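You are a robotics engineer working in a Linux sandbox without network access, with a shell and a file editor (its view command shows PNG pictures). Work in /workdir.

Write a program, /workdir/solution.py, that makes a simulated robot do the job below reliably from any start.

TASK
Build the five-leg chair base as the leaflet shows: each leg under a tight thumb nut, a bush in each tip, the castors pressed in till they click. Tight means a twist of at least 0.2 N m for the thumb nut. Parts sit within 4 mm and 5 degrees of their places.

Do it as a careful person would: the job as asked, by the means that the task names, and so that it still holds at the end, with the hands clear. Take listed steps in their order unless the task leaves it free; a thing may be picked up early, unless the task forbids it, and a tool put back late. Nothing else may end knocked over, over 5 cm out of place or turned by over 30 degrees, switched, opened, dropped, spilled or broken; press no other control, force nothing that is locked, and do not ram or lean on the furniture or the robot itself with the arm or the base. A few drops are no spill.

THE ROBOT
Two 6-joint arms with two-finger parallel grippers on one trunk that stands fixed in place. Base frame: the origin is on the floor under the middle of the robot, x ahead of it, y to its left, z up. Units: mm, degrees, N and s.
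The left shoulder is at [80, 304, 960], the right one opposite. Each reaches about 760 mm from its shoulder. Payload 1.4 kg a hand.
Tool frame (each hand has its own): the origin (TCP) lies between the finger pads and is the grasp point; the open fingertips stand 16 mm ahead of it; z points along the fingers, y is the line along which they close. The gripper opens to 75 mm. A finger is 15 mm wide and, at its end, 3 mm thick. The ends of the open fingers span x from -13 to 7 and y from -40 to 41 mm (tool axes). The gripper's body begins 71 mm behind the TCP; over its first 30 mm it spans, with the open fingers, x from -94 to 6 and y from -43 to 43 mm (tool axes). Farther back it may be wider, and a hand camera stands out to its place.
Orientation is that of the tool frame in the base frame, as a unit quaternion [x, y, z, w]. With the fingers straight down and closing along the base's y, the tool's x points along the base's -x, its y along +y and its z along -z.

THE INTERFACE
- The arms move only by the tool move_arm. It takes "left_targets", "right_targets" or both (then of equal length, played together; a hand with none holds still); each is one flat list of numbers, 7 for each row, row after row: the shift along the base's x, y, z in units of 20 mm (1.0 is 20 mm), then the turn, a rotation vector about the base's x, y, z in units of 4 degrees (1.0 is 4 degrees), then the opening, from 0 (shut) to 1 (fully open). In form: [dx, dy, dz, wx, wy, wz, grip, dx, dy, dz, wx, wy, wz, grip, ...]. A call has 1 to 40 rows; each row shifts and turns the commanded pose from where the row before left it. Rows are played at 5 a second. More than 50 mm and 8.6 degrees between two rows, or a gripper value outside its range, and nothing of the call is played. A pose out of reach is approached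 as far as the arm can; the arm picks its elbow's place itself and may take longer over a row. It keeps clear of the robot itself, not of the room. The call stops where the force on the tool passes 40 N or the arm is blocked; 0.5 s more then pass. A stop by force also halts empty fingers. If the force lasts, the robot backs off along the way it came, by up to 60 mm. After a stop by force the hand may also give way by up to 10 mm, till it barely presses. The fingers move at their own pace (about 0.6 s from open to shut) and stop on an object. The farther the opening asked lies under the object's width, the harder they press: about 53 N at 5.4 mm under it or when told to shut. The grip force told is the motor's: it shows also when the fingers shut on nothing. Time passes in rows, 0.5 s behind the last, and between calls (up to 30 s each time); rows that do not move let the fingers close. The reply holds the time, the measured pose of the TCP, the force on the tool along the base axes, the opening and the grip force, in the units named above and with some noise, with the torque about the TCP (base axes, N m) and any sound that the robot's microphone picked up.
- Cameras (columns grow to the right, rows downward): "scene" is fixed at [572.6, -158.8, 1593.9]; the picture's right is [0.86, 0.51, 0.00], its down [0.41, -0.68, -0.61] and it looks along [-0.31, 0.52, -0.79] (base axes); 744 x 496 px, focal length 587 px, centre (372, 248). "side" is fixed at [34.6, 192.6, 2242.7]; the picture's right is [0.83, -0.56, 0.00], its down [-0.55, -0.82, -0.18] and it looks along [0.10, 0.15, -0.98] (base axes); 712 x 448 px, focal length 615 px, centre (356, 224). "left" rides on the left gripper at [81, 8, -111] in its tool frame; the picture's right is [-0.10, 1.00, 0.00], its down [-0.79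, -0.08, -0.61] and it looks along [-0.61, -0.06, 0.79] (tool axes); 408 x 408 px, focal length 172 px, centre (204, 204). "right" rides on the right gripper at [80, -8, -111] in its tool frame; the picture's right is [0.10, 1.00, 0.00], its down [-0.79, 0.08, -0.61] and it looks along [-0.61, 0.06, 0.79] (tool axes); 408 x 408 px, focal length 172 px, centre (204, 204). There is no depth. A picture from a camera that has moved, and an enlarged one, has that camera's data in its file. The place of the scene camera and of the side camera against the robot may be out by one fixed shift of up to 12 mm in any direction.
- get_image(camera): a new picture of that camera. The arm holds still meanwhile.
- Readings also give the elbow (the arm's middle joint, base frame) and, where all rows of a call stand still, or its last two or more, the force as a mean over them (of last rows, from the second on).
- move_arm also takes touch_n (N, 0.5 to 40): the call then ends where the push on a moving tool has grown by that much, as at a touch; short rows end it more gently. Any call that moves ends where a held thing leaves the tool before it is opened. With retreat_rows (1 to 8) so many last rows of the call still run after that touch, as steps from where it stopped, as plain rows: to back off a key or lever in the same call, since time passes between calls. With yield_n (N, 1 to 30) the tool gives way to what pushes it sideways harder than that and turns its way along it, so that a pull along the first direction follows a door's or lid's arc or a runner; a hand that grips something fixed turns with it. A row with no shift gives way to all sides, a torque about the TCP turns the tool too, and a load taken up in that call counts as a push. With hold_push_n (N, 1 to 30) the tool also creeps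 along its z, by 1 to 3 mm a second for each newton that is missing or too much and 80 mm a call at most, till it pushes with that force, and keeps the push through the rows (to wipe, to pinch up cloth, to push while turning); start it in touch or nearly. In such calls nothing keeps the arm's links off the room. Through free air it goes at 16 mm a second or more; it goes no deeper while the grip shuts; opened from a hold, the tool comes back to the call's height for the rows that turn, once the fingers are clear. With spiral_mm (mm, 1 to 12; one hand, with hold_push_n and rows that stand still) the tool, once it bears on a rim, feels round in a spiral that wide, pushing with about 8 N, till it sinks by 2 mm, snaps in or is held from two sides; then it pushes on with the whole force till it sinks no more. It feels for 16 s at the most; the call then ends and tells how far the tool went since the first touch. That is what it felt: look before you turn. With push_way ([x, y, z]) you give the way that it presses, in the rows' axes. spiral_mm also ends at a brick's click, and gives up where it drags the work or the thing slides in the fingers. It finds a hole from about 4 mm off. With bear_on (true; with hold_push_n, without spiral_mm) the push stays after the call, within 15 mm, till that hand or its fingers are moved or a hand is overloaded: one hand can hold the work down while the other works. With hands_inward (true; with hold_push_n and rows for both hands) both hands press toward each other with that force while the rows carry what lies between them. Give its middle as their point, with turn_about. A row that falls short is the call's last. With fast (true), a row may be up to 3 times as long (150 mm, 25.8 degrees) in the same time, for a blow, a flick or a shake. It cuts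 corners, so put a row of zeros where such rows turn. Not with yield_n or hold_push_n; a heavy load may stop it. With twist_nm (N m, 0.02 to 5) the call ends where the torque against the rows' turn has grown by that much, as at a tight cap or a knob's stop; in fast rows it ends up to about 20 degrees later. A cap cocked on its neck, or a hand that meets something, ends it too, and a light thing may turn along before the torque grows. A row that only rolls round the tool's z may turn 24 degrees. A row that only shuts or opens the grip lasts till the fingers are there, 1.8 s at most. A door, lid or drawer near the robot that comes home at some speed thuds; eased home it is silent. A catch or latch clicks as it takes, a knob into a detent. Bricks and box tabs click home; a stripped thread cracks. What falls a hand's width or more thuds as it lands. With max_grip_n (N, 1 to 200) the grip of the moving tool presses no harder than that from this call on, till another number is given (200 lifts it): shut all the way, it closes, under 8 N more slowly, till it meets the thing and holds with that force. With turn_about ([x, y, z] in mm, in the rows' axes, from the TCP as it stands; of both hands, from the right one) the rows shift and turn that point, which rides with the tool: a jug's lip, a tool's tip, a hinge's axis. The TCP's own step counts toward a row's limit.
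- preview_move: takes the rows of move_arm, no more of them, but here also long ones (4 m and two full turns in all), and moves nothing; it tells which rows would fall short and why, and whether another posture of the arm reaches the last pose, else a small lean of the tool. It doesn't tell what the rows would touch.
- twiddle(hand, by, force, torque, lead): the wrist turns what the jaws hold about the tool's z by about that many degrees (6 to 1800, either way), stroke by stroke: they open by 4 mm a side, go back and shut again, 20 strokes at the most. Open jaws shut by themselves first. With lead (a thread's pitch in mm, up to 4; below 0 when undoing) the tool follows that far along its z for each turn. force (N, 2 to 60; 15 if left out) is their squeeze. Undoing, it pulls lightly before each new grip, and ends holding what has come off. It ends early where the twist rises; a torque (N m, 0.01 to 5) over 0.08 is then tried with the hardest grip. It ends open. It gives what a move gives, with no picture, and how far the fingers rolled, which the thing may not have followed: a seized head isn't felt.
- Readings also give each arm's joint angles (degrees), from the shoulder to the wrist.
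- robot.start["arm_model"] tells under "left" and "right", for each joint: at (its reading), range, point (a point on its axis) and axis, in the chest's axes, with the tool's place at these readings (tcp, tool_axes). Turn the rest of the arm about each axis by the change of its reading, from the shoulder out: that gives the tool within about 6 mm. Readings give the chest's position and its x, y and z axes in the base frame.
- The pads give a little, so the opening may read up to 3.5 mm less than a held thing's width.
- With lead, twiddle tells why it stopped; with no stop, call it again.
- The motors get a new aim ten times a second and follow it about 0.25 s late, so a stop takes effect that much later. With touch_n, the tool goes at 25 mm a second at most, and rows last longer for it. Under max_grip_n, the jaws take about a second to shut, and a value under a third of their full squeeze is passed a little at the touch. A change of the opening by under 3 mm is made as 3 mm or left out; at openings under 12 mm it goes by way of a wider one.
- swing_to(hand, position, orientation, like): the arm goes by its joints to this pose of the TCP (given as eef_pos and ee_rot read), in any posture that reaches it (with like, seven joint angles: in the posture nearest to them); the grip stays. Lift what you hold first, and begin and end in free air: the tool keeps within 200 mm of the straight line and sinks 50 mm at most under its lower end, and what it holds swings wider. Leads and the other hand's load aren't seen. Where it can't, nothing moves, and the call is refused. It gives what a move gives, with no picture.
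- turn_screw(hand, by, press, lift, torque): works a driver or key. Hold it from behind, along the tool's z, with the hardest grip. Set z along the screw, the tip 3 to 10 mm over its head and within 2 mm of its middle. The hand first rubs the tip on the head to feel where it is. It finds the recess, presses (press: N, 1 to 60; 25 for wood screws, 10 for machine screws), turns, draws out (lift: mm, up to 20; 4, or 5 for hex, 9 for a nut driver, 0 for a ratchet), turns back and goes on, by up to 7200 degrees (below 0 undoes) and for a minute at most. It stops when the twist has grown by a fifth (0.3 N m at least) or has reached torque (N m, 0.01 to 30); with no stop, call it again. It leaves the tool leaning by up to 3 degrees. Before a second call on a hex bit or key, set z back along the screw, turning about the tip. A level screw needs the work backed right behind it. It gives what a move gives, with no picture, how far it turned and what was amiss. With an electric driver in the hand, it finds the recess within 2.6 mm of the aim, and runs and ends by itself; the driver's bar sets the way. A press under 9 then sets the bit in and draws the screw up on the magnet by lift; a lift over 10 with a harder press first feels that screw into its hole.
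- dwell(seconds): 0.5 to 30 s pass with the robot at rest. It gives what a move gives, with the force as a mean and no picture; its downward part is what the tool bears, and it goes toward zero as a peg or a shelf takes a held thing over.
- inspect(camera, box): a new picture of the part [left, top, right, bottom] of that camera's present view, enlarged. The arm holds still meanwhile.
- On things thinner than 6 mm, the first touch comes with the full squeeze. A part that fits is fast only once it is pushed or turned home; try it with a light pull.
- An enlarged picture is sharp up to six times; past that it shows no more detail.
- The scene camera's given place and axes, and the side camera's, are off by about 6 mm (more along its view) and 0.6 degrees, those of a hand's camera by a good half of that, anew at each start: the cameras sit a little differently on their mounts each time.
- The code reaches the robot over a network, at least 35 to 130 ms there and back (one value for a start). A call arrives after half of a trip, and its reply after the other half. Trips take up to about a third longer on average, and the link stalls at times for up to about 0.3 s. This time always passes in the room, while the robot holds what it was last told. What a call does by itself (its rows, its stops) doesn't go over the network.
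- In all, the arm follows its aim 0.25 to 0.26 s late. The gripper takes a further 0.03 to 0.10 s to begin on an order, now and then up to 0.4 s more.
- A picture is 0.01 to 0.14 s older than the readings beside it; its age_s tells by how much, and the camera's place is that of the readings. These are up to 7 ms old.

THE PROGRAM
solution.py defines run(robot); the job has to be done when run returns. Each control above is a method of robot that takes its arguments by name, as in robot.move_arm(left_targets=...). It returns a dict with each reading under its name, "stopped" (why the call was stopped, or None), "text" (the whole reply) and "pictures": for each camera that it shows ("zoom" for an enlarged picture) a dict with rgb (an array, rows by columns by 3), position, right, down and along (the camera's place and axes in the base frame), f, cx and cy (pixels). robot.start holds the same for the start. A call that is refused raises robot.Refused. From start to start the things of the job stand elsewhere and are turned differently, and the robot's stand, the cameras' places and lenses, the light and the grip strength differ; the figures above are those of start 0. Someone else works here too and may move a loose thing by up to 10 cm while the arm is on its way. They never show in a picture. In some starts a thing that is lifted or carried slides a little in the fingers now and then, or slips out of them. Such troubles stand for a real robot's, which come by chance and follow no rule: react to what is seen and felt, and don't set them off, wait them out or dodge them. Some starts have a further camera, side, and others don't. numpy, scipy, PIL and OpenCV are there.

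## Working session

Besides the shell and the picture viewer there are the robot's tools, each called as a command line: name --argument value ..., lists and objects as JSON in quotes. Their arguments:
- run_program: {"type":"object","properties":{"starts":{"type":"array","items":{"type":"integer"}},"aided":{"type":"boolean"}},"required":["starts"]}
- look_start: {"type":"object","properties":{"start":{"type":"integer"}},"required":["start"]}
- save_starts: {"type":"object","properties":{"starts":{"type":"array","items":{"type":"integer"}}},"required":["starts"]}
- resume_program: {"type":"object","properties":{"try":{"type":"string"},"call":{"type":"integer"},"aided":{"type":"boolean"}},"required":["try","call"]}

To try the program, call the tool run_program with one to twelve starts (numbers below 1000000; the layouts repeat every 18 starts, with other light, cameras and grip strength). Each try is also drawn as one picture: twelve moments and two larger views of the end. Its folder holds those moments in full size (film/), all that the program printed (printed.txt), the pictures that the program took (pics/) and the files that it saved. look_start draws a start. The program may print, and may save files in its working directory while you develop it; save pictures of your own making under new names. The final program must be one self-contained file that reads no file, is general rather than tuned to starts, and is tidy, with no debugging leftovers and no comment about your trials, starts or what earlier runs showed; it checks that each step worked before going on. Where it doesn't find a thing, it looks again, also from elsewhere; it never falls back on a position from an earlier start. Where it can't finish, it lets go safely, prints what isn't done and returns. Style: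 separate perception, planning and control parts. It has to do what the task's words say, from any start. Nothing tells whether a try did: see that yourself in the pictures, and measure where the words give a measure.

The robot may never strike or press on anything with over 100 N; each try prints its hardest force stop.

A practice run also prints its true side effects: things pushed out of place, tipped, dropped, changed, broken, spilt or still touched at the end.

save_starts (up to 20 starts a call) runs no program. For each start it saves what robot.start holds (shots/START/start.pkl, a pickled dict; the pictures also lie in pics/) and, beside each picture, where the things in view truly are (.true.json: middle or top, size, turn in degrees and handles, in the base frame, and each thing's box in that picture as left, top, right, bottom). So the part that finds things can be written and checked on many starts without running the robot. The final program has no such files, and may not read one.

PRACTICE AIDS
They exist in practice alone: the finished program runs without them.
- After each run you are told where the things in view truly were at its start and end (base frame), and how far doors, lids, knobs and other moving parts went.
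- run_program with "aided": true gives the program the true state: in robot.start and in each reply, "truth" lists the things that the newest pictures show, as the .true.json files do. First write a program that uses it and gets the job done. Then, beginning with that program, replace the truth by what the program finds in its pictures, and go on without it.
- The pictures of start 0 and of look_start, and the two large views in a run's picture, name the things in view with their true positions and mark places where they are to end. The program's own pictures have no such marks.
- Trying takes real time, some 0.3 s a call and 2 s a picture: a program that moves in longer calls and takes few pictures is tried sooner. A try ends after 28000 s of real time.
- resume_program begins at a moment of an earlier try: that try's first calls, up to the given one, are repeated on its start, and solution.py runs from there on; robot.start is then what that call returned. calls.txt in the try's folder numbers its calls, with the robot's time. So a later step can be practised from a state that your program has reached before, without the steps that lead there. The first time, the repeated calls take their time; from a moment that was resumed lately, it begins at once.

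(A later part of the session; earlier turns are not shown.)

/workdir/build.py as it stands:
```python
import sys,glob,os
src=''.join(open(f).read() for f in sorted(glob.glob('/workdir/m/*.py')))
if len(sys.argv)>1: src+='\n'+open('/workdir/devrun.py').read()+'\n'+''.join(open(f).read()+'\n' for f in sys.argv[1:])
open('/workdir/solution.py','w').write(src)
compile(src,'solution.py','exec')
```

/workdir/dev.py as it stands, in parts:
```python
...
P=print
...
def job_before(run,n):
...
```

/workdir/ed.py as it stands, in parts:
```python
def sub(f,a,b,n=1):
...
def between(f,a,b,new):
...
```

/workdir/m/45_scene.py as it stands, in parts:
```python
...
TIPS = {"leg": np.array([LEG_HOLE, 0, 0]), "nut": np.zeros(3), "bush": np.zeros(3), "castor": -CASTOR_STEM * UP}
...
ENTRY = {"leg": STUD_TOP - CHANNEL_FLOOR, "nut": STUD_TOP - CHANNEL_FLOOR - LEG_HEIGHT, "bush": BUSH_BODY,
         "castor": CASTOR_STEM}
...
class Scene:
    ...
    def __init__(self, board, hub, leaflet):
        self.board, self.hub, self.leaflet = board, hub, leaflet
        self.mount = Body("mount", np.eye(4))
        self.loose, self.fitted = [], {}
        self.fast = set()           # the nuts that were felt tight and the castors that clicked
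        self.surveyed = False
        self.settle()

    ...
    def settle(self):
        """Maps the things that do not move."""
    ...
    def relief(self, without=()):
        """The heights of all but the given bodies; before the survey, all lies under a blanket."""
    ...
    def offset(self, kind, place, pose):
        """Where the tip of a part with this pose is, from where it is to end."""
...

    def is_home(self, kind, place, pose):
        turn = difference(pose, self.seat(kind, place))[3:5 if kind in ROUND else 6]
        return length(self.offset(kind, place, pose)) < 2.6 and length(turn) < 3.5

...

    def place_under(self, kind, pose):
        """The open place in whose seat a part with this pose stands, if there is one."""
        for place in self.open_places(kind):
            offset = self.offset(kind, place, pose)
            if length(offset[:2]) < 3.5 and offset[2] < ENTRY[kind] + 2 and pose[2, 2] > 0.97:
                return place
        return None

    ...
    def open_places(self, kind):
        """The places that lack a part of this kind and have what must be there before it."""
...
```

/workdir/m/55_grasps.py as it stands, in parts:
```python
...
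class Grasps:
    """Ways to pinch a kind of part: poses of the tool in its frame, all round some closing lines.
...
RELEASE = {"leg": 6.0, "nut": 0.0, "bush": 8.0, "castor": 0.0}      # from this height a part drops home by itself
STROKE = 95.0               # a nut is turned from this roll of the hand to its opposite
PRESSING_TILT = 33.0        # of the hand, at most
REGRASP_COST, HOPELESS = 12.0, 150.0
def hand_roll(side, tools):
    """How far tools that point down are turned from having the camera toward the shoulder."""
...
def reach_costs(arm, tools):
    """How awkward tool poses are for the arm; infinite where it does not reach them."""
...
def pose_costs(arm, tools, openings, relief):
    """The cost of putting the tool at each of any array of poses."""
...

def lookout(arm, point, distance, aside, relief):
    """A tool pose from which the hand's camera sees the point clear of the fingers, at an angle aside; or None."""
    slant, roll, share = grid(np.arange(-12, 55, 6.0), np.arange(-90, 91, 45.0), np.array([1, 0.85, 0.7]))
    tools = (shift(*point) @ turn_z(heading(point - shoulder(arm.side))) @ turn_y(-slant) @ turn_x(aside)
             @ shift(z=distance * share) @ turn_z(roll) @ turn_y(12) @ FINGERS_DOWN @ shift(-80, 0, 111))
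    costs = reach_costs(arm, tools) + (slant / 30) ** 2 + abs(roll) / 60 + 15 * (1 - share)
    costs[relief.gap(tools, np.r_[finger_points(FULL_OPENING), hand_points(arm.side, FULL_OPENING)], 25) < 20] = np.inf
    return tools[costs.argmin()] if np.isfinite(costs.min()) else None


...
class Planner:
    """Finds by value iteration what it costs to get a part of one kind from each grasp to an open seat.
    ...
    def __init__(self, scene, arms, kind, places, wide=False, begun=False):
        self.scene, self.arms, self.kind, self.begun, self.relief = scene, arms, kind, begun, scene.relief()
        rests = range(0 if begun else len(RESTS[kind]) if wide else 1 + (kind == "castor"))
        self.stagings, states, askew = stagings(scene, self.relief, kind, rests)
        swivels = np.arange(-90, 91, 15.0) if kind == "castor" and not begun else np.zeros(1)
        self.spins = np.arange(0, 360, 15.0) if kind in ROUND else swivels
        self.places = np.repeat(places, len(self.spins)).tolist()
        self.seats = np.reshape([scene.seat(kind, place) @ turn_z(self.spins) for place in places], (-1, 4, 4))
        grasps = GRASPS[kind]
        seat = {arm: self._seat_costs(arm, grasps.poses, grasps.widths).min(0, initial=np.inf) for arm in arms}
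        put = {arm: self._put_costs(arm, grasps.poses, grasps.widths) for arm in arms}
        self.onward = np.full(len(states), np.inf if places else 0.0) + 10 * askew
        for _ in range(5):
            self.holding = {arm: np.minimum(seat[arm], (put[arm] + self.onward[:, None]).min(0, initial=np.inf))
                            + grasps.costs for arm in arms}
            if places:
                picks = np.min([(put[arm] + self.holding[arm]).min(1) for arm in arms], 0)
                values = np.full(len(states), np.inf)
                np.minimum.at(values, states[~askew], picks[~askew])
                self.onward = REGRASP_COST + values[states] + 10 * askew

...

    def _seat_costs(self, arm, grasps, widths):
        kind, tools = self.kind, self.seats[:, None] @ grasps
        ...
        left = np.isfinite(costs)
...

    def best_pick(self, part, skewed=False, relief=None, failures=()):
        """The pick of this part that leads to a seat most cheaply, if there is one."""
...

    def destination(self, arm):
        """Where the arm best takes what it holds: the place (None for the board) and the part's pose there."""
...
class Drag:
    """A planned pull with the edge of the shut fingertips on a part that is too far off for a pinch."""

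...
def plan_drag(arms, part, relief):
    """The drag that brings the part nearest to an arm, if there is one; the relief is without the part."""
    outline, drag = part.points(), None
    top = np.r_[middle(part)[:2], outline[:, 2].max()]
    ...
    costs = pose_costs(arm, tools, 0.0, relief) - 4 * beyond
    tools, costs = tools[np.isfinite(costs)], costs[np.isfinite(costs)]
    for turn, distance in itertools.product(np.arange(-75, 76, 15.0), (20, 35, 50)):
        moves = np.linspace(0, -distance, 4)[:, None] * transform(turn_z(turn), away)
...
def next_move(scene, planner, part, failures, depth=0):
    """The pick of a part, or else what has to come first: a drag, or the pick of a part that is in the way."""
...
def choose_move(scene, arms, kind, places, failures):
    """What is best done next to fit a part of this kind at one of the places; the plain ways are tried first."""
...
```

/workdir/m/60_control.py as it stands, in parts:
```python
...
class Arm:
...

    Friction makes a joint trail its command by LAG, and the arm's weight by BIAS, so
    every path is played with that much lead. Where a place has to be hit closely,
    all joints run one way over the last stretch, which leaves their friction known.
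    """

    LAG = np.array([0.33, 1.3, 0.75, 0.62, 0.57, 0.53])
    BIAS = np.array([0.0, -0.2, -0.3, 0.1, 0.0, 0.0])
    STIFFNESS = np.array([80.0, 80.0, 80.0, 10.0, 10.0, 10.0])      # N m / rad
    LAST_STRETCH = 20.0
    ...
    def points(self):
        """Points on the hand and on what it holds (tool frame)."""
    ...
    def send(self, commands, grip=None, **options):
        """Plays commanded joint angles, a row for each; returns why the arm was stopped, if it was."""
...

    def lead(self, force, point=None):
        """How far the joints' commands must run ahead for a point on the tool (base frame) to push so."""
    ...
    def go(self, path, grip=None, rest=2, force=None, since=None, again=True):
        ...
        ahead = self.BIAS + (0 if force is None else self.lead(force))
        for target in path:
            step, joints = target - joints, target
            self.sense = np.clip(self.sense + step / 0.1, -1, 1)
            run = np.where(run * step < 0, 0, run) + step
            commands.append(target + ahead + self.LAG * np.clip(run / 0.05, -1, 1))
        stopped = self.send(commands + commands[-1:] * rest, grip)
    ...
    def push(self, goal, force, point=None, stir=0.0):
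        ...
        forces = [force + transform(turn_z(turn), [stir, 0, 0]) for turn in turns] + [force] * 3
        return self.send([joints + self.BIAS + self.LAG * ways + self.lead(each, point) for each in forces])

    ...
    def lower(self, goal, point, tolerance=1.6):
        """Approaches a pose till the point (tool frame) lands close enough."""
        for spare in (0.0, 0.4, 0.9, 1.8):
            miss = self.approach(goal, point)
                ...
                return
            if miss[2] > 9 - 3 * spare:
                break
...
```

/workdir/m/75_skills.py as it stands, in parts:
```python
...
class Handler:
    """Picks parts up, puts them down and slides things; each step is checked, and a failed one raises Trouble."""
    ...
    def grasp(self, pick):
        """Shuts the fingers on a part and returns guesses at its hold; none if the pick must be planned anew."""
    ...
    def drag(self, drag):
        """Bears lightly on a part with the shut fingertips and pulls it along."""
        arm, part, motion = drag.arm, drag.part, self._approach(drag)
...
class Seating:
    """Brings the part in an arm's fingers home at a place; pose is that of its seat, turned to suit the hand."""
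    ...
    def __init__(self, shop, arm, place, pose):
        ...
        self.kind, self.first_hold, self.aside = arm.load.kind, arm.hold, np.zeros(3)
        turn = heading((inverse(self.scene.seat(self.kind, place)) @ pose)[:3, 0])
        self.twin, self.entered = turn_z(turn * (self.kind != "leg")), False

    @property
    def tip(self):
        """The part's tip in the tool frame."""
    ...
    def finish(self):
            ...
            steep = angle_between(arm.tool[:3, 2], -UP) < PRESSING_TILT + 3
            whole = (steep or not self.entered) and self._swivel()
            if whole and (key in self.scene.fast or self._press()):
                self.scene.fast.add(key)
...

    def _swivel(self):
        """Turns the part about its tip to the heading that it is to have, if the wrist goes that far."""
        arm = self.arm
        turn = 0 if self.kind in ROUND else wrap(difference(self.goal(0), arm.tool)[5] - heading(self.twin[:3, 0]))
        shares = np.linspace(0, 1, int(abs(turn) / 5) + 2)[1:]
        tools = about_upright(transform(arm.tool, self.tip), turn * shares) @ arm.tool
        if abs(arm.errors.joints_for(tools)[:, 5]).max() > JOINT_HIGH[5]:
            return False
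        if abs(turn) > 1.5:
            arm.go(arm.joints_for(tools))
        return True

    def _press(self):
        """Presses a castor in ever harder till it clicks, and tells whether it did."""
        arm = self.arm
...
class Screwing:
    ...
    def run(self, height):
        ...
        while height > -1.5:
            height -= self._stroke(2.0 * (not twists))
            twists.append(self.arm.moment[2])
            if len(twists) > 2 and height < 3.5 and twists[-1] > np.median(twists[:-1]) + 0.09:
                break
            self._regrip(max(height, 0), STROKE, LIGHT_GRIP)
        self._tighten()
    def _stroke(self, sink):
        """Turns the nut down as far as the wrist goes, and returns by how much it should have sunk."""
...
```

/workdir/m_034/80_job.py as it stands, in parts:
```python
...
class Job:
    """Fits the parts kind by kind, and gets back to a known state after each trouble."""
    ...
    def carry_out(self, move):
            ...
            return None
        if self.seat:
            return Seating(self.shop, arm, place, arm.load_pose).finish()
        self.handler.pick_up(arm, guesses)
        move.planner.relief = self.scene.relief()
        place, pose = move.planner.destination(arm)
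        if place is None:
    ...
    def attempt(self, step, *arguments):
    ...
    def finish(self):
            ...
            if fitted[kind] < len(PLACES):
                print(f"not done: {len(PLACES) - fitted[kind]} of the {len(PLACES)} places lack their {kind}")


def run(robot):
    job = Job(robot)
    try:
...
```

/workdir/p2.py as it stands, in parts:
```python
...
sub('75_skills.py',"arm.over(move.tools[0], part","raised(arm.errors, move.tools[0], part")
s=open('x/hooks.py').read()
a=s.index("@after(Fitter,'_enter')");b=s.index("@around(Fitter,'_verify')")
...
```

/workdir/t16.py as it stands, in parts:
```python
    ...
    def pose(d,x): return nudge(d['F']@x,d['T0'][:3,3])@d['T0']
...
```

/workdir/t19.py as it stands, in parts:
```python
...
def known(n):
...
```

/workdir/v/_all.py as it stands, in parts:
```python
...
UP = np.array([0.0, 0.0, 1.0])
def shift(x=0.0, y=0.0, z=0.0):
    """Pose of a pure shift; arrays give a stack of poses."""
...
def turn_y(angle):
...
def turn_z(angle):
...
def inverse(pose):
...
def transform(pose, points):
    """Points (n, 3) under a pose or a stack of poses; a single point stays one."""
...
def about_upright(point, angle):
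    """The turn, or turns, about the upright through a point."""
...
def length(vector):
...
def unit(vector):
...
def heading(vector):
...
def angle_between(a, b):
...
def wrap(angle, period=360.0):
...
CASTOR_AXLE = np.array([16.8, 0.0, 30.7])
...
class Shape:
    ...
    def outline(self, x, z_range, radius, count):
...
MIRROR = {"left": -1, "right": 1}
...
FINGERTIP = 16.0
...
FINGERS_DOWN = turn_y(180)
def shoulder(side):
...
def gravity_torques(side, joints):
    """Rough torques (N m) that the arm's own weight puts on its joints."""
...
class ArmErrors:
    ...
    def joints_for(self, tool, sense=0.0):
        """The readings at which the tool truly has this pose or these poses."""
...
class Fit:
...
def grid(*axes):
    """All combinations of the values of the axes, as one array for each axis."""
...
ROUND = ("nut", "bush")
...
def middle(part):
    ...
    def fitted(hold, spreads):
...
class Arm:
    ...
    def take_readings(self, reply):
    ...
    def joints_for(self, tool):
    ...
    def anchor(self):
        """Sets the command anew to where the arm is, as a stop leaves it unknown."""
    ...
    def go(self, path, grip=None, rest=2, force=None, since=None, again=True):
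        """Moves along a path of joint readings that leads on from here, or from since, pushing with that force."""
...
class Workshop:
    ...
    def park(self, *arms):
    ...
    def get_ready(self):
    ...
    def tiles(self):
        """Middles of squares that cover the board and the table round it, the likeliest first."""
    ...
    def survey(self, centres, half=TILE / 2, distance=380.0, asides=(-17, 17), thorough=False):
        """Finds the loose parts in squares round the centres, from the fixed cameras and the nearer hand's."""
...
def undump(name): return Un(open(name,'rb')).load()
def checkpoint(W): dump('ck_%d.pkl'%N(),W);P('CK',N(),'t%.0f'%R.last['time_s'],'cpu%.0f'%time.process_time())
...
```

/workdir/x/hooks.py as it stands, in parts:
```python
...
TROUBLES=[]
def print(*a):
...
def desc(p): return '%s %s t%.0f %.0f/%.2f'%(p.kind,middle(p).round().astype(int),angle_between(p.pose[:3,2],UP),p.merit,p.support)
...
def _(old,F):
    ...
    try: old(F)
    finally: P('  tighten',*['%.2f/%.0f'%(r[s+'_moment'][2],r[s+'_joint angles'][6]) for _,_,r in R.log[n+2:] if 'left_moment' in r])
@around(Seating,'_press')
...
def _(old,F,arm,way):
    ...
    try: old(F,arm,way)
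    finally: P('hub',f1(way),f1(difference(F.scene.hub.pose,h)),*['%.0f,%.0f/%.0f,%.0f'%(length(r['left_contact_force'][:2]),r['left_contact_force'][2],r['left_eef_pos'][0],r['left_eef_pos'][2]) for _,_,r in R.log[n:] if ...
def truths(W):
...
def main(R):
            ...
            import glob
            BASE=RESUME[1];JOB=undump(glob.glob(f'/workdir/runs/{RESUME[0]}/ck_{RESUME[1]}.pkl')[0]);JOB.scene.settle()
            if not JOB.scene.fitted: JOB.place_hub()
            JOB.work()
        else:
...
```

```bash
cd /workdir && cat > /tmp/e.py <<'E'
from ed import *
f='m/60_control.py'
sub(f,'''    Friction makes a joint trail its command by LAG, and the arm's weight by BIAS, so
    every path is played with that much lead. Where a place has to be hit closely,
    all joints run one way over the last stretch, which leaves their friction known.
''','''    Friction makes a joint trail its command, the more the heavier its load, and the arm's
    weight pulls it off by BIAS, so every path is played with that much lead. Where a place has to
    be hit closely, all joints run one way over the last stretch, which leaves their friction known.
''')
between(f,'    LAG = np','    STIFFNESS','''    LAG = np.array([0.3, 0.75, 0.25, 0.6, 0.62, 0.55])
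    LAG_PER_LOAD = np.array([0.0, 0.07, 0.11, 0.4, 0.9, 0.0])       # degrees / N m
    BIAS = np.array([0.0, -0.26, -0.15, 0.0, 0.05, 0.0])
''')
sub(f,'''    def lead(self, force''','''    def lag(self, joints):
        return self.LAG + self.LAG_PER_LOAD * abs(gravity_torques(self.side, joints))

    def lead(self, force''')
sub(f,'''        for target in path:
''','''        for target, lag in zip(path, self.lag(path)):
''')
sub(f,'ahead + self.LAG * np.clip','ahead + lag * np.clip')
sub(f,'''        return self.send([joints + self.BIAS + self.LAG * ways + self.lead(each, point) for each in forces])''',
'''        ease = joints + self.BIAS + self.lag(joints) * ways
        return self.send([ease + self.lead(each, point) for each in forces])''')
sub(f,'(0.0, 0.4, 0.9, 1.8):','(0.0, 0.4, 0.8, 1.2, 1.7, 2.3, 3.0):')
sub(f,'9 - 3 * spare','10 - 1.5 * spare')
f='m/55_grasps.py'
sub(f,'A planned pull with the edge of the shut fingertips on a part that is too far off for a pinch.','A planned pull with the shut fingers, hooked over the far rim of a part that is too far off for a pinch.')
between(f,'    outline, drag = part.points(), None','    tools, costs = tools[np.isfinite','''    outline, centre, drag = part.points(), middle(part), None
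    arm = min(arms, key=lambda arm: length(centre - shoulder(arm.side)))
    away = (centre - shoulder(arm.side)) * [1, 1, 0]
    if length(away) < Drag.NEEDLESS:
        return None
    away = unit(away)
    rim = outline[(outline @ (UP + 0.4 * away)).argmax()]
    rim = np.r_[(centre + away * ((rim - centre) @ away))[:2], rim[2]]
    # The back of the lower finger bears on the rim, this far from its tip.
    tilt, side, back = grid(np.arange(36, 69, 1.0), np.array([-1, 1]), np.arange(2, 10.1, 2))
    tools = (shift(*rim) @ turn_z(heading(away)) @ turn_y(-tilt) @ turn_z(90 * side) @ FINGERS_DOWN
             @ shift(-Grasps.PAD_MIDDLE, -side * (3 + 0.16 * back), back - FINGERTIP))
    costs = pose_costs(arm, tools, 0.0, relief) + tilt / 4 + 40 / back
''')
sub(f,'np.arange(-75, 76, 15.0), (20, 35, 50)','np.arange(-60, 61, 15.0), (20, 35, 50)')
f='m/75_skills.py'
sub(f,'Bears lightly on a part with the shut fingertips and pulls it along.','Bears lightly on the far rim of a part with the shut fingers and pulls it along.')
E
python /tmp/e.py; cat x/k1.py | head -30; ls runs/041_start41/ck*
```

```text
def main(R):
    global BASE
    import glob
    J=undump('/workdir/runs/034_start37/ck_701.pkl');arm=J.shop.arms['left'];arm.take_readings(R.start);arm.grip=0;arm.bias=np.array([0,-.2,-.3,.1,0,0]);arm.anchor()
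    q0=arm.joints.copy();tip=arm.tool[:3,3]-40*UP
    def rep(tag,r=None): print(tag,'t%.1f'%R.last['time_s'],'dq',arm.joints-q0,'F',arm.force,'M',arm.moment,'click',arm.clicked,R.last.get('stopped'),[l for l in extra(R.last) if l][:3])
    rep('start')
    for f in (10,20,30):
        arm.send(np.array([q0+arm.bias+arm.lead(-f*UP,tip)]*3));rep('lead %d'%f)
    for f in (24,27,30):
        arm.call('move_arm',left_targets=[0,0,0,0,0,0,0]*10,hold_push_n=f,push_way=[0,0,-1]);rep('hold %d'%f)
        if arm.clicked: return
    arm.anchor();rep('anchor')
    for f in (44,50,56,62):
        arm.send(np.array([q0+arm.bias+arm.lead(-20*UP,tip)]*3));rep('lead 20')
        arm.send(np.array([q0+arm.bias+arm.lead(-f*UP,tip)]*3));rep('lead %d'%f)
        if arm.clicked: return
runs/041_start41/ck_110.pkl
runs/041_start41/ck_130.pkl
runs/041_start41/ck_152.pkl
runs/041_start41/ck_183.pkl
runs/041_start41/ck_206.pkl
runs/041_start41/ck_225.pkl
runs/041_start41/ck_247.pkl
runs/041_start41/ck_331.pkl
runs/041_start41/ck_361.pkl
runs/041_start41/ck_387.pkl
runs/041_start41/ck_408.pkl
```

```bash
cd /workdir && cat > x/k2.py <<'E'
def main(R):
    J=undump('/workdir/runs/041_start41/ck_408.pkl');arm=J.shop.arms['left'];arm.take_readings(R.start);arm.grip=0;arm.anchor()
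    q0=arm.joints.copy();tip=transform(arm.tool,[0,0,8])+np.array([0,0,-28.]);ease=q0+arm.BIAS;lead=arm.lead(-UP,tip);print('lead',lead)
    T=[R.last['time_s']]
    def rep(tag,s):
        r=[x for x in R.log if x[0]=='move_arm'][-1];print(tag,len(r[1]['left_targets'])//7,'dt%.1f'%(r[2]['time_s']-T[0]),'F',np.round(r[2]['left_contact_force']),'M',np.round(r[2]['left_moment'],1),'dq',(np.delete(r[2]['left_joint angles'],2)-q0).round(1),(s or '')[:110]);T[0]=R.last['time_s']
    for f in (8,14,20,26,32,38,44,50):
        s=arm.send(np.array([ease+f*lead]));rep('step %d'%f,s)
        if s: break
    arm.send([ease]*3);T[0]=R.last['time_s']
    for f in (20,30,40,50,60):
        s=arm.send(np.array([ease+f*lead]*2),fast=True);rep('fast %d'%f,s);arm.send([ease]*3,fast=True);T[0]=R.last['time_s']
E
python build.py x/k2.py
```

```text
(no output)
```

resume_program --try "041_start41" --call 438 --aided true

```text
start 41: the program ran to its end; ended at 937 s after 21 calls; force stops 1, the hardest at 50 N; side effects: star castor wheel is still touched; picture: runs/042_start41/film.png
truly, at the start (base frame, mm): base hub middle [490.0, 200.0, 779.0], turned -90.0 degrees; base leg middle [345.0, 544.0, 760.0], turned -90.0 degrees; castor bush middle [336.0, -27.0, 760.0], turned -3.0 degrees; base leg middle [409.0, 544.0, 760.0], turned -90.0 degrees; castor bush middle [360.0, -147.0, 760.0], turned 40.0 degrees; base leg middle [473.0, 544.0, 760.0], turned -90.0 degrees; castor bush middle [747.0, -195.0, 751.0], turned 67.0 degrees; base leg middle [537.0, 544.0, 760.0], turned -90.0 degrees; castor bush middle [536.0, -137.0, 760.0], turned 71.0 degrees; base leg middle [618.0, 499.0, 760.0], turned -94.0 degrees; castor bush middle [583.0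, -44.0, 760.0], turned -148.0 degrees; thumb nut middle [293.0, -61.0, 757.0], turned -94.0 degrees; braked castor middle [433.0, -319.0, 762.0], turned -131.0 degrees; thumb nut middle [401.0, -50.0, 757.0], turned -90.0 degrees; braked castor middle [416.0, -180.0, 788.0], turned 0.0 degrees; thumb nut middle [477.0, -50.0, 757.0], turned -90.0 degrees
truly, at the end (base frame, mm): base hub middle [444.0, 237.0, 779.0], turned -89.0 degrees; base leg middle [345.0, 544.0, 760.0], turned -90.0 degrees; castor bush middle [336.0, -27.0, 760.0], turned -3.0 degrees; base leg middle [409.0, 544.0, 760.0], turned -90.0 degrees; castor bush middle [360.0, -147.0, 760.0], turned 40.0 degrees; base leg middle [473.0, 544.0, 760.0], turned -90.0 degrees; castor bush middle [747.0, -195.0, 751.0], turned 67.0 degrees; base leg middle [537.0, 544.0, 760.0], turned -90.0 degrees; castor bush middle [536.0, -137.0, 760.0], turned 71.0 degrees; base leg middle [554.0, 170.0, 786.0], turned -34.0 degrees; castor bush middle [611.0, 132.0, 792.0], turned -142.0 degrees; thumb nut middle [293.0, -61.0, 757.0], turned -94.0 degrees; braked castor middle [433.0, -319.0, 762.0], turned -131.0 degrees; thumb nut middle [401.0, -50.0, 757.0], turned -90.0 degrees; braked castor middle [416.0, -180.0, 788.0], turned 0.0 degrees; thumb nut middle [477.0, -50.0, 757.0], turned -90.0 degrees
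lead [0.   0.4  0.25 0.54 0.09 0.  ]
step 8 2 dt0.9 F [3. 0. 6.] M [ 0. -0. -0.] dq [ 0.1  0.   0.2  0.1  0.1 -0. ] 
step 14 1 dt0.9 F [ 5. -3. 13.] M [-0.1 -0.2  0.1] dq [-0.1  0.   0.5  0.1  0.2 -0.1] 
step 20 1 dt1.2 F [ 2. -1.  4.] M [-0.  -0.2  0.1] dq [-0.1 -0.4  1.2 -1.  -0.1 -0. ] stopped in row 1 (left hand): the arm was blocked; the commanded pose is now the measured one
fast 20 2 dt1.4 F [-0. -0.  2.] M [ 0.1 -0.4  0.1] dq [ 0.   0.5 -0.8  0.8  0.1 -0. ] stopped in row 2 (left hand): the arm was blocked; the commanded pose is now the measured one
fast 30 3 dt1.7 F [ 1. -0.  4.] M [ 0.  -0.2  0. ] dq [-0.1 -0.9  2.6 -2.4 -0.3  0.1] stopped in row 3 (left hand): the arm was blocked; the commanded pose is now the measured one
fast 40 3 dt1.4 F [-1.  0.  3.] M [ 0.  -0.   0.1] dq [-0.1 -0.8  2.3 -1.6 -0.2  0.1] stopped in row 3 (left hand): the arm was blocked; the commanded pose is now the measured one
fast 50 4 dt1.5 F [ 6. -2.  4.] M [-0.2 -0.   0. ] dq [-0.1 -1.3  4.8 -3.5 -0.5  0.1] stopped in row 4 (left hand): the arm was blocked; the commanded pose is now the measured one
fast 60 4 dt1.4 F [ 6. -2.  3.] M [-0.1  0.   0. ] dq [ 0.  -0.4  2.5 -1.3 -0.3 -0. ] stopped in row 4 (left hand): the force on the tool passed its limit at 50 N (the readings are from after the
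```

```bash
cd /workdir && cat > /tmp/e.py <<'E'
from ed import *
f='m/45_scene.py'
sub(f,'''        self.surveyed = False
''','''        self.askew = set()          # the castors that would not be swivelled outward
        self.surveyed = False
''')
between(f,'    def is_home(','    def place_under','''    def swing(self, kind, place, pose):
        """How far a part with this pose is turned about the upright from its seat; a round one never is."""
        return (kind not in ROUND) * wrap(heading(pose[:3, 0]) - heading(self.seat(kind, place)[:3, 0]))

    def is_home(self, kind, place, pose):
        turns = angle_between(pose[:3, 2], UP), self.swing(kind, place, pose) * ((kind, place) not in self.askew)
        return length(self.offset(kind, place, pose)) < 2.6 and np.hypot(*turns) < 3.5

    def could_sit(self, part, place):
        """Whether the pose of a fitted leg or bush lies within the play of its seat."""
        where = part.kind, place, part.pose
        return length(self.offset(*where)) < 1.8 and abs(self.swing(*where)) < 2

    def fit(self, part, place):
        """Notes a part as fitted, with the swing with which it was seen as far as its seat allows."""
        seat, swing = self.seat(part.kind, place), self.swing(part.kind, place, part.pose)
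        swing = np.clip(swing, -1.5, 1.5) if part.kind == "leg" else swing
        part.pose = about_upright(transform(seat, TIPS[part.kind]), swing) @ seat
        self.fitted[part.kind, place] = part

''')
f='m/55_grasps.py'
sub(f,'''        swivels = np.arange(-90, 91, 15.0) if kind == "castor" and not begun else np.zeros(1)
        self.spins = np.arange(0, 360, 15.0) if kind in ROUND else swivels
''','''        swivel = {"leg": 0, "castor": 180 if begun else 90}.get(kind, 180)
        self.spins = np.arange(-swivel, swivel + 1, 15.0)
''')
sub(f,'''        seat = {arm: self._seat_costs(arm, grasps.poses, grasps.widths).min(0, initial=np.inf) for arm in arms}
''','''        self.retaking = self._retaking_costs(grasps) if kind == "castor" and not begun else None
        seat = {arm: self._seat_costs(arm, grasps.poses, grasps.widths).min(0, initial=np.inf) for arm in arms}
''')
between(f,'    def _seat_costs(','    def best_pick(','''    def _entry_costs(self, arm, grasps, widths):
        """The costs of having the hand at and over the seats: a row for each seat, a column for each grasp."""
        tools = self.seats[:, None] @ grasps
        costs = pose_costs(arm, shift(z=RELEASE[self.kind]) @ tools, widths + 10, self.relief)
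        left = np.isfinite(costs)
        costs[left] += reach_costs(arm, shift(z=ENTRY[self.kind] + 12) @ tools[left])
        costs += angle_between(abs(grasps[:, :3, 1]), np.array([0, 1.0, 0])) ** 2 / 20
        return costs + (angle_between(grasps[:, :3, 2], -UP) / 16) ** 2

    def _retaking_costs(self, grasps):
        """What it costs to take a castor anew in each of its seats, to swivel it outward and press it in."""
        best = np.inf
        for arm in self.arms:
            costs = self._entry_costs(arm, grasps.poses, grasps.widths).reshape(-1, len(self.spins), len(grasps.poses))
            best = np.minimum(best, (costs + costs[:, self.spins == 0] + pressing_costs(grasps.poses)).min(-1))
        return REGRASP_COST + np.minimum(0.6 * best, 80)[..., None]

    def _seat_costs(self, arm, grasps, widths):
        costs = self._entry_costs(arm, grasps, widths)
        tilts, cameras = angle_between(grasps[:, :3, 2], -UP), transform(grasps, [80, 0, -111])
        if self.kind == "nut":
            costs[:, tilts > 6] = np.inf
            return costs + abs(hand_roll(arm.side, self.seats[:, None] @ grasps) - STROKE) / 25
        if self.kind != "castor":
            return costs + 3 * (self.kind == "leg") * (cameras[:, 0] > 0)
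        spins = abs(self.spins[:, None])
        if self.begun:
            return costs + pressing_costs(grasps) + 25 * (spins > 0) + spins / 3
        # A castor that goes in with an odd grasp is taken anew to be pressed. The wheels must not hide its stem.
        costs = costs.reshape(-1, len(self.spins), len(grasps))
        odd = np.isinf(costs[:, self.spins == 0]) | (tilts > PRESSING_TILT)
        sight = heading((cameras - CASTOR_AXLE)[:, [2, 0]])
        costs += 25 * np.clip(np.minimum(sight + 18, 54 - sight) / 8, 0, 1) + spins / 25
        return (costs + np.where(odd, self.retaking, pressing_costs(grasps))).reshape(-1, len(grasps))

''')
sub(f,'''def lookout(arm''','''def pressing_costs(grasps):
    """How ill grasps of a castor suit a hard push along its stem."""
    return (angle_between(grasps[:, :3, 2], -UP) / 16) ** 2 + (transform(grasps, 8 * UP)[:, 0] / 7) ** 2


def lookout(arm''')
f='m/75_skills.py'
sub(f,'''        turn = heading((inverse(self.scene.seat(self.kind, place)) @ pose)[:3, 0])
        self.twin, self.entered = turn_z(turn * (self.kind != "leg")), False
''','''        turn = heading((inverse(self.scene.seat(self.kind, place)) @ pose)[:3, 0])
        self.twin, self.entered = turn_z(turn * (self.kind != "leg")), False
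''')
sub(f,'''            whole = (steep or not self.entered) and self._swivel()
''','''            whole = (steep or not self.entered) and (self._swivel() or key in self.scene.askew)
''')
between(f,'    def _swivel(self)','    def _press(','''    def _swivel(self):
        """Turns the part about its tip toward the heading that it is to have, and tells whether it got there."""
        arm = self.arm
        turn = -self.scene.swing(self.kind, self.place, arm.load_pose)
        if abs(turn) < 1.5:
            return True
        angles = np.linspace(0, turn, int(abs(turn) / 5) + 2)[1:]
        tools = about_upright(transform(arm.tool, self.tip), angles) @ arm.tool
        free = np.logical_and.accumulate(np.isfinite(pose_costs(arm, tools, arm.width, self.scene.relief())))
        if free.any():
            arm.go(arm.joints_for(tools[free]))
        return free.all()

''')
sub(f,'''            height -= self._stroke(2.0 * (not twists))
''','''            try:
                height -= self._stroke(2.0 * (not twists))
            except Trouble:         # the fingers slide round a nut that bears, which may end the stroke
                break
''')
f='m/80_job.py'
sub(f,'''        if self.seat:
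            return Seating(''','''        if self.seat:
            self.counts[self.seat] += 1
            if kind == "castor" and self.counts[self.seat] > 2:
                self.scene.askew.add(self.seat)
            return Seating(''')
sub(f,'''lack their {kind}")
''','''lack their {kind}")
        for (kind, place), part in self.scene.fitted.items() if self.scene else ():
            if abs(swing := self.scene.swing(kind, place, part.pose)) > 5:
                print(f"not done: a {kind} is in, but turned by {abs(swing):.0f} degrees")
''')
f='x/hooks.py'
sub(f,"JOB.scene.settle()\n","JOB.scene.settle()\n            JOB.scene.__dict__.setdefault('askew',set())\n")
E
python /tmp/e.py
cat > x/far.py <<'E'
def main(R):
    global JOB,BASE
    try:
        if RESUME:
            BASE=RESUME[1];JOB=J=undump(f'/workdir/runs/{RESUME[0]}/ck_{RESUME[1]}.pkl');J.scene.settle();J.scene.__dict__.setdefault('askew',set())
        else:
            JOB=J=Job(R);J.shop.get_ready();J.scene,J.handler=J.shop.scene,Handler(J.shop);J.shop.survey(J.shop.tiles())
        S=J.scene
        def dist(p): return min(length((middle(p)-shoulder(s))[:2]) for s in MIRROR)
        for n in range(14):
            far=sorted([p for p in S.loose if p.kind in ROUND and dist(p)>668],key=dist)
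            if not far or len(TROUBLES)>4: break
            checkpoint(J);part=far[0];m=next_move(S,Planner(S,J.arms,part.kind,[],True),part,J.failures)
            P('FAR %.0f'%dist(part),desc(part),'MOVE',type(m).__name__,*([desc(m.part),'c%.0f'%m.cost,gd(m.arm,m.tools[0]),'op%.0f'%m.opening] if m else []))
            if not m: S.loose.remove(part);continue
            if not J.attempt(J.carry_out,m): J.failures.append(m.tools[0])
    except (Trouble,R.Refused) as t: print('gave up',t)
    JOB.shop.park(*JOB.arms)
E
cat > t36.py <<'E'
from dev import *
import time
J=job_before('041_start41',183);S=J.scene;S.askew=set()
def gd(arm,T):
    q=arm.errors.joints_for(T);return '%s t%.0f J5%+.0f J6%+.0f el%.0f'%(arm.side[0],angle_between(T[:3,2],-UP),q[4]-90,q[5],q[2])
for p in S.loose:
    d=plan_drag(J.arms,p,S.relief(without=[p])) if p.kind in ROUND else None
    if d: print(p.kind,middle(p).round(),'c%.0f'%d.cost,gd(d.arm,d.tools[0]),(d.tools[-1]-d.tools[0])[:2,3].round(),(transform(d.tools[0],[0,0,16])-middle(p)).round(1))
for run,n in(('041_start48',350),('041_start48',370),('041_start48',396)):
    J=job_before(run,n);S=J.scene;S.askew=set();t=time.time();S.loose=[p for p in S.loose if p.kind!='castor' or p not in S.skip]
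    m=choose_move(S,J.arms,'castor',S.open_places('castor'),[]);print(n,m and (m.cost,gd(m.arm,m.tools[0]),middle(m.part)),time.time()-t)
    if m:
        a=m.arm;a.hold=m.hold;a.width=m.width;a.load=m.part;S.loose.remove(m.part);m.planner.relief=S.relief();pl,pose=m.planner.destination(a);print('  ',pl,angle_between(pose[:3,2],UP),pl is not None and S.swing('castor',pl,pose),gd(a,pose@inverse(a.hold)))
E
python t36.py
```

```text
nut [753. -92. 751.] c44 r t54 J5+4 J6-88 el30 [-17. -11.] [15.6  3.1  6.5]
nut [ 692. -122.  760.] c7 r t36 J5+3 J6-87 el39 [-44.  24.] [21.5  4.5 -0.4]
350 (np.float64(143.6833508286324), 'r t35 J5-36 J6+73 el39', array([472.59,   0.27, 778.32])) 1.2266218662261963
   None 88.0 False r t60 J5-13 J6-10 el150
370 (np.float64(117.19411105641493), 'r t27 J5-28 J6+90 el59', array([288.87, 130.29, 777.92])) 1.1024243831634521
   0 0.0 -90.0 r t60 J5-18 J6-13 el69
396 (np.float64(93.35991954435818), 'r t50 J5-14 J6-14 el43', array([583.7 ,  63.38, 838.72])) 0.29683351516723633
   0 0.0 -89.99999999999999 r t50 J5-14 J6-14 el41
```

```bash
cd /workdir && ls && ls m x && wc -l m/* && cat t36.py
```

```text
build.py
cmd.py
dev.py
devrun.py
e1.py
e2.py
ed.py
exp1.py
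exp2.py
exp3.py
exp4.py
fit1.pkl
fit1.py
fit2.pkl
fit2.py
fit3.py
fit4.py
fit5.py
fit6.py
jl.py
kinfit.py
last.sh
m
m_033
m_034
mon.sh
mont.py
p1.py
p2.py
pics
plot.py
rt.py
runs
shots
show.py
solution.py
src
start0
t1.py
t10.py
t11.py
t12.py
t13.py
t14.py
t15.py
t16.py
t17.py
t18.py
t19.py
t2.py
t20.py
t21.py
t22.py
t23.py
t24.py
t25.py
t26.py
t27.py
t28.py
t29.py
t3.py
t30.py
t31.py
t32.py
t33.py
t34.py
t35.py
t36.py
t4.py
t5.py
t6.py
t7.py
t8.py
t9.py
tab.py
v
x
m:
00_head.py
10_geometry.py
20_models.py
25_errors.py
30_vision.py
35_search.py
40_parts.py
45_scene.py
50_space.py
55_grasps.py
60_control.py
70_looking.py
75_skills.py
80_job.py

x:
far.py
hooks.py
j1.py
j2.py
j3.py
j4.py
j5.py
k1.py
k2.py
o.py
old
s1.py
    19 m/00_head.py
   104 m/10_geometry.py
   402 m/20_models.py
    68 m/25_errors.py
   306 m/30_vision.py
    64 m/35_search.py
   298 m/40_parts.py
   142 m/45_scene.py
    88 m/50_space.py
   411 m/55_grasps.py
   212 m/60_control.py
   273 m/70_looking.py
   329 m/75_skills.py
   149 m/80_job.py
  2865 total
from dev import *
import time
J=job_before('041_start41',183);S=J.scene;S.askew=set()
def gd(arm,T):
    q=arm.errors.joints_for(T);return '%s t%.0f J5%+.0f J6%+.0f el%.0f'%(arm.side[0],angle_between(T[:3,2],-UP),q[4]-90,q[5],q[2])
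for p in S.loose:
    d=plan_drag(J.arms,p,S.relief(without=[p])) if p.kind in ROUND else None
    if d: print(p.kind,middle(p).round(),'c%.0f'%d.cost,gd(d.arm,d.tools[0]),(d.tools[-1]-d.tools[0])[:2,3].round(),(transform(d.tools[0],[0,0,16])-middle(p)).round(1))
for run,n in(('041_start48',350),('041_start48',370),('041_start48',396)):
    J=job_before(run,n);S=J.scene;S.askew=set();t=time.time();S.loose=[p for p in S.loose if p.kind!='castor' or p not in S.skip]
    m=choose_move(S,J.arms,'castor',S.open_places('castor'),[]);print(n,m and (m.cost,gd(m.arm,m.tools[0]),middle(m.part)),time.time()-t)
    if m:
        a=m.arm;a.hold=m.hold;a.width=m.width;a.load=m.part;S.loose.remove(m.part);m.planner.relief=S.relief();pl,pose=m.planner.destination(a);print('  ',pl,angle_between(pose[:3,2],UP),pl is not None and S.swing('castor',pl,pose),gd(a,pose@inverse(a.hold)))
```

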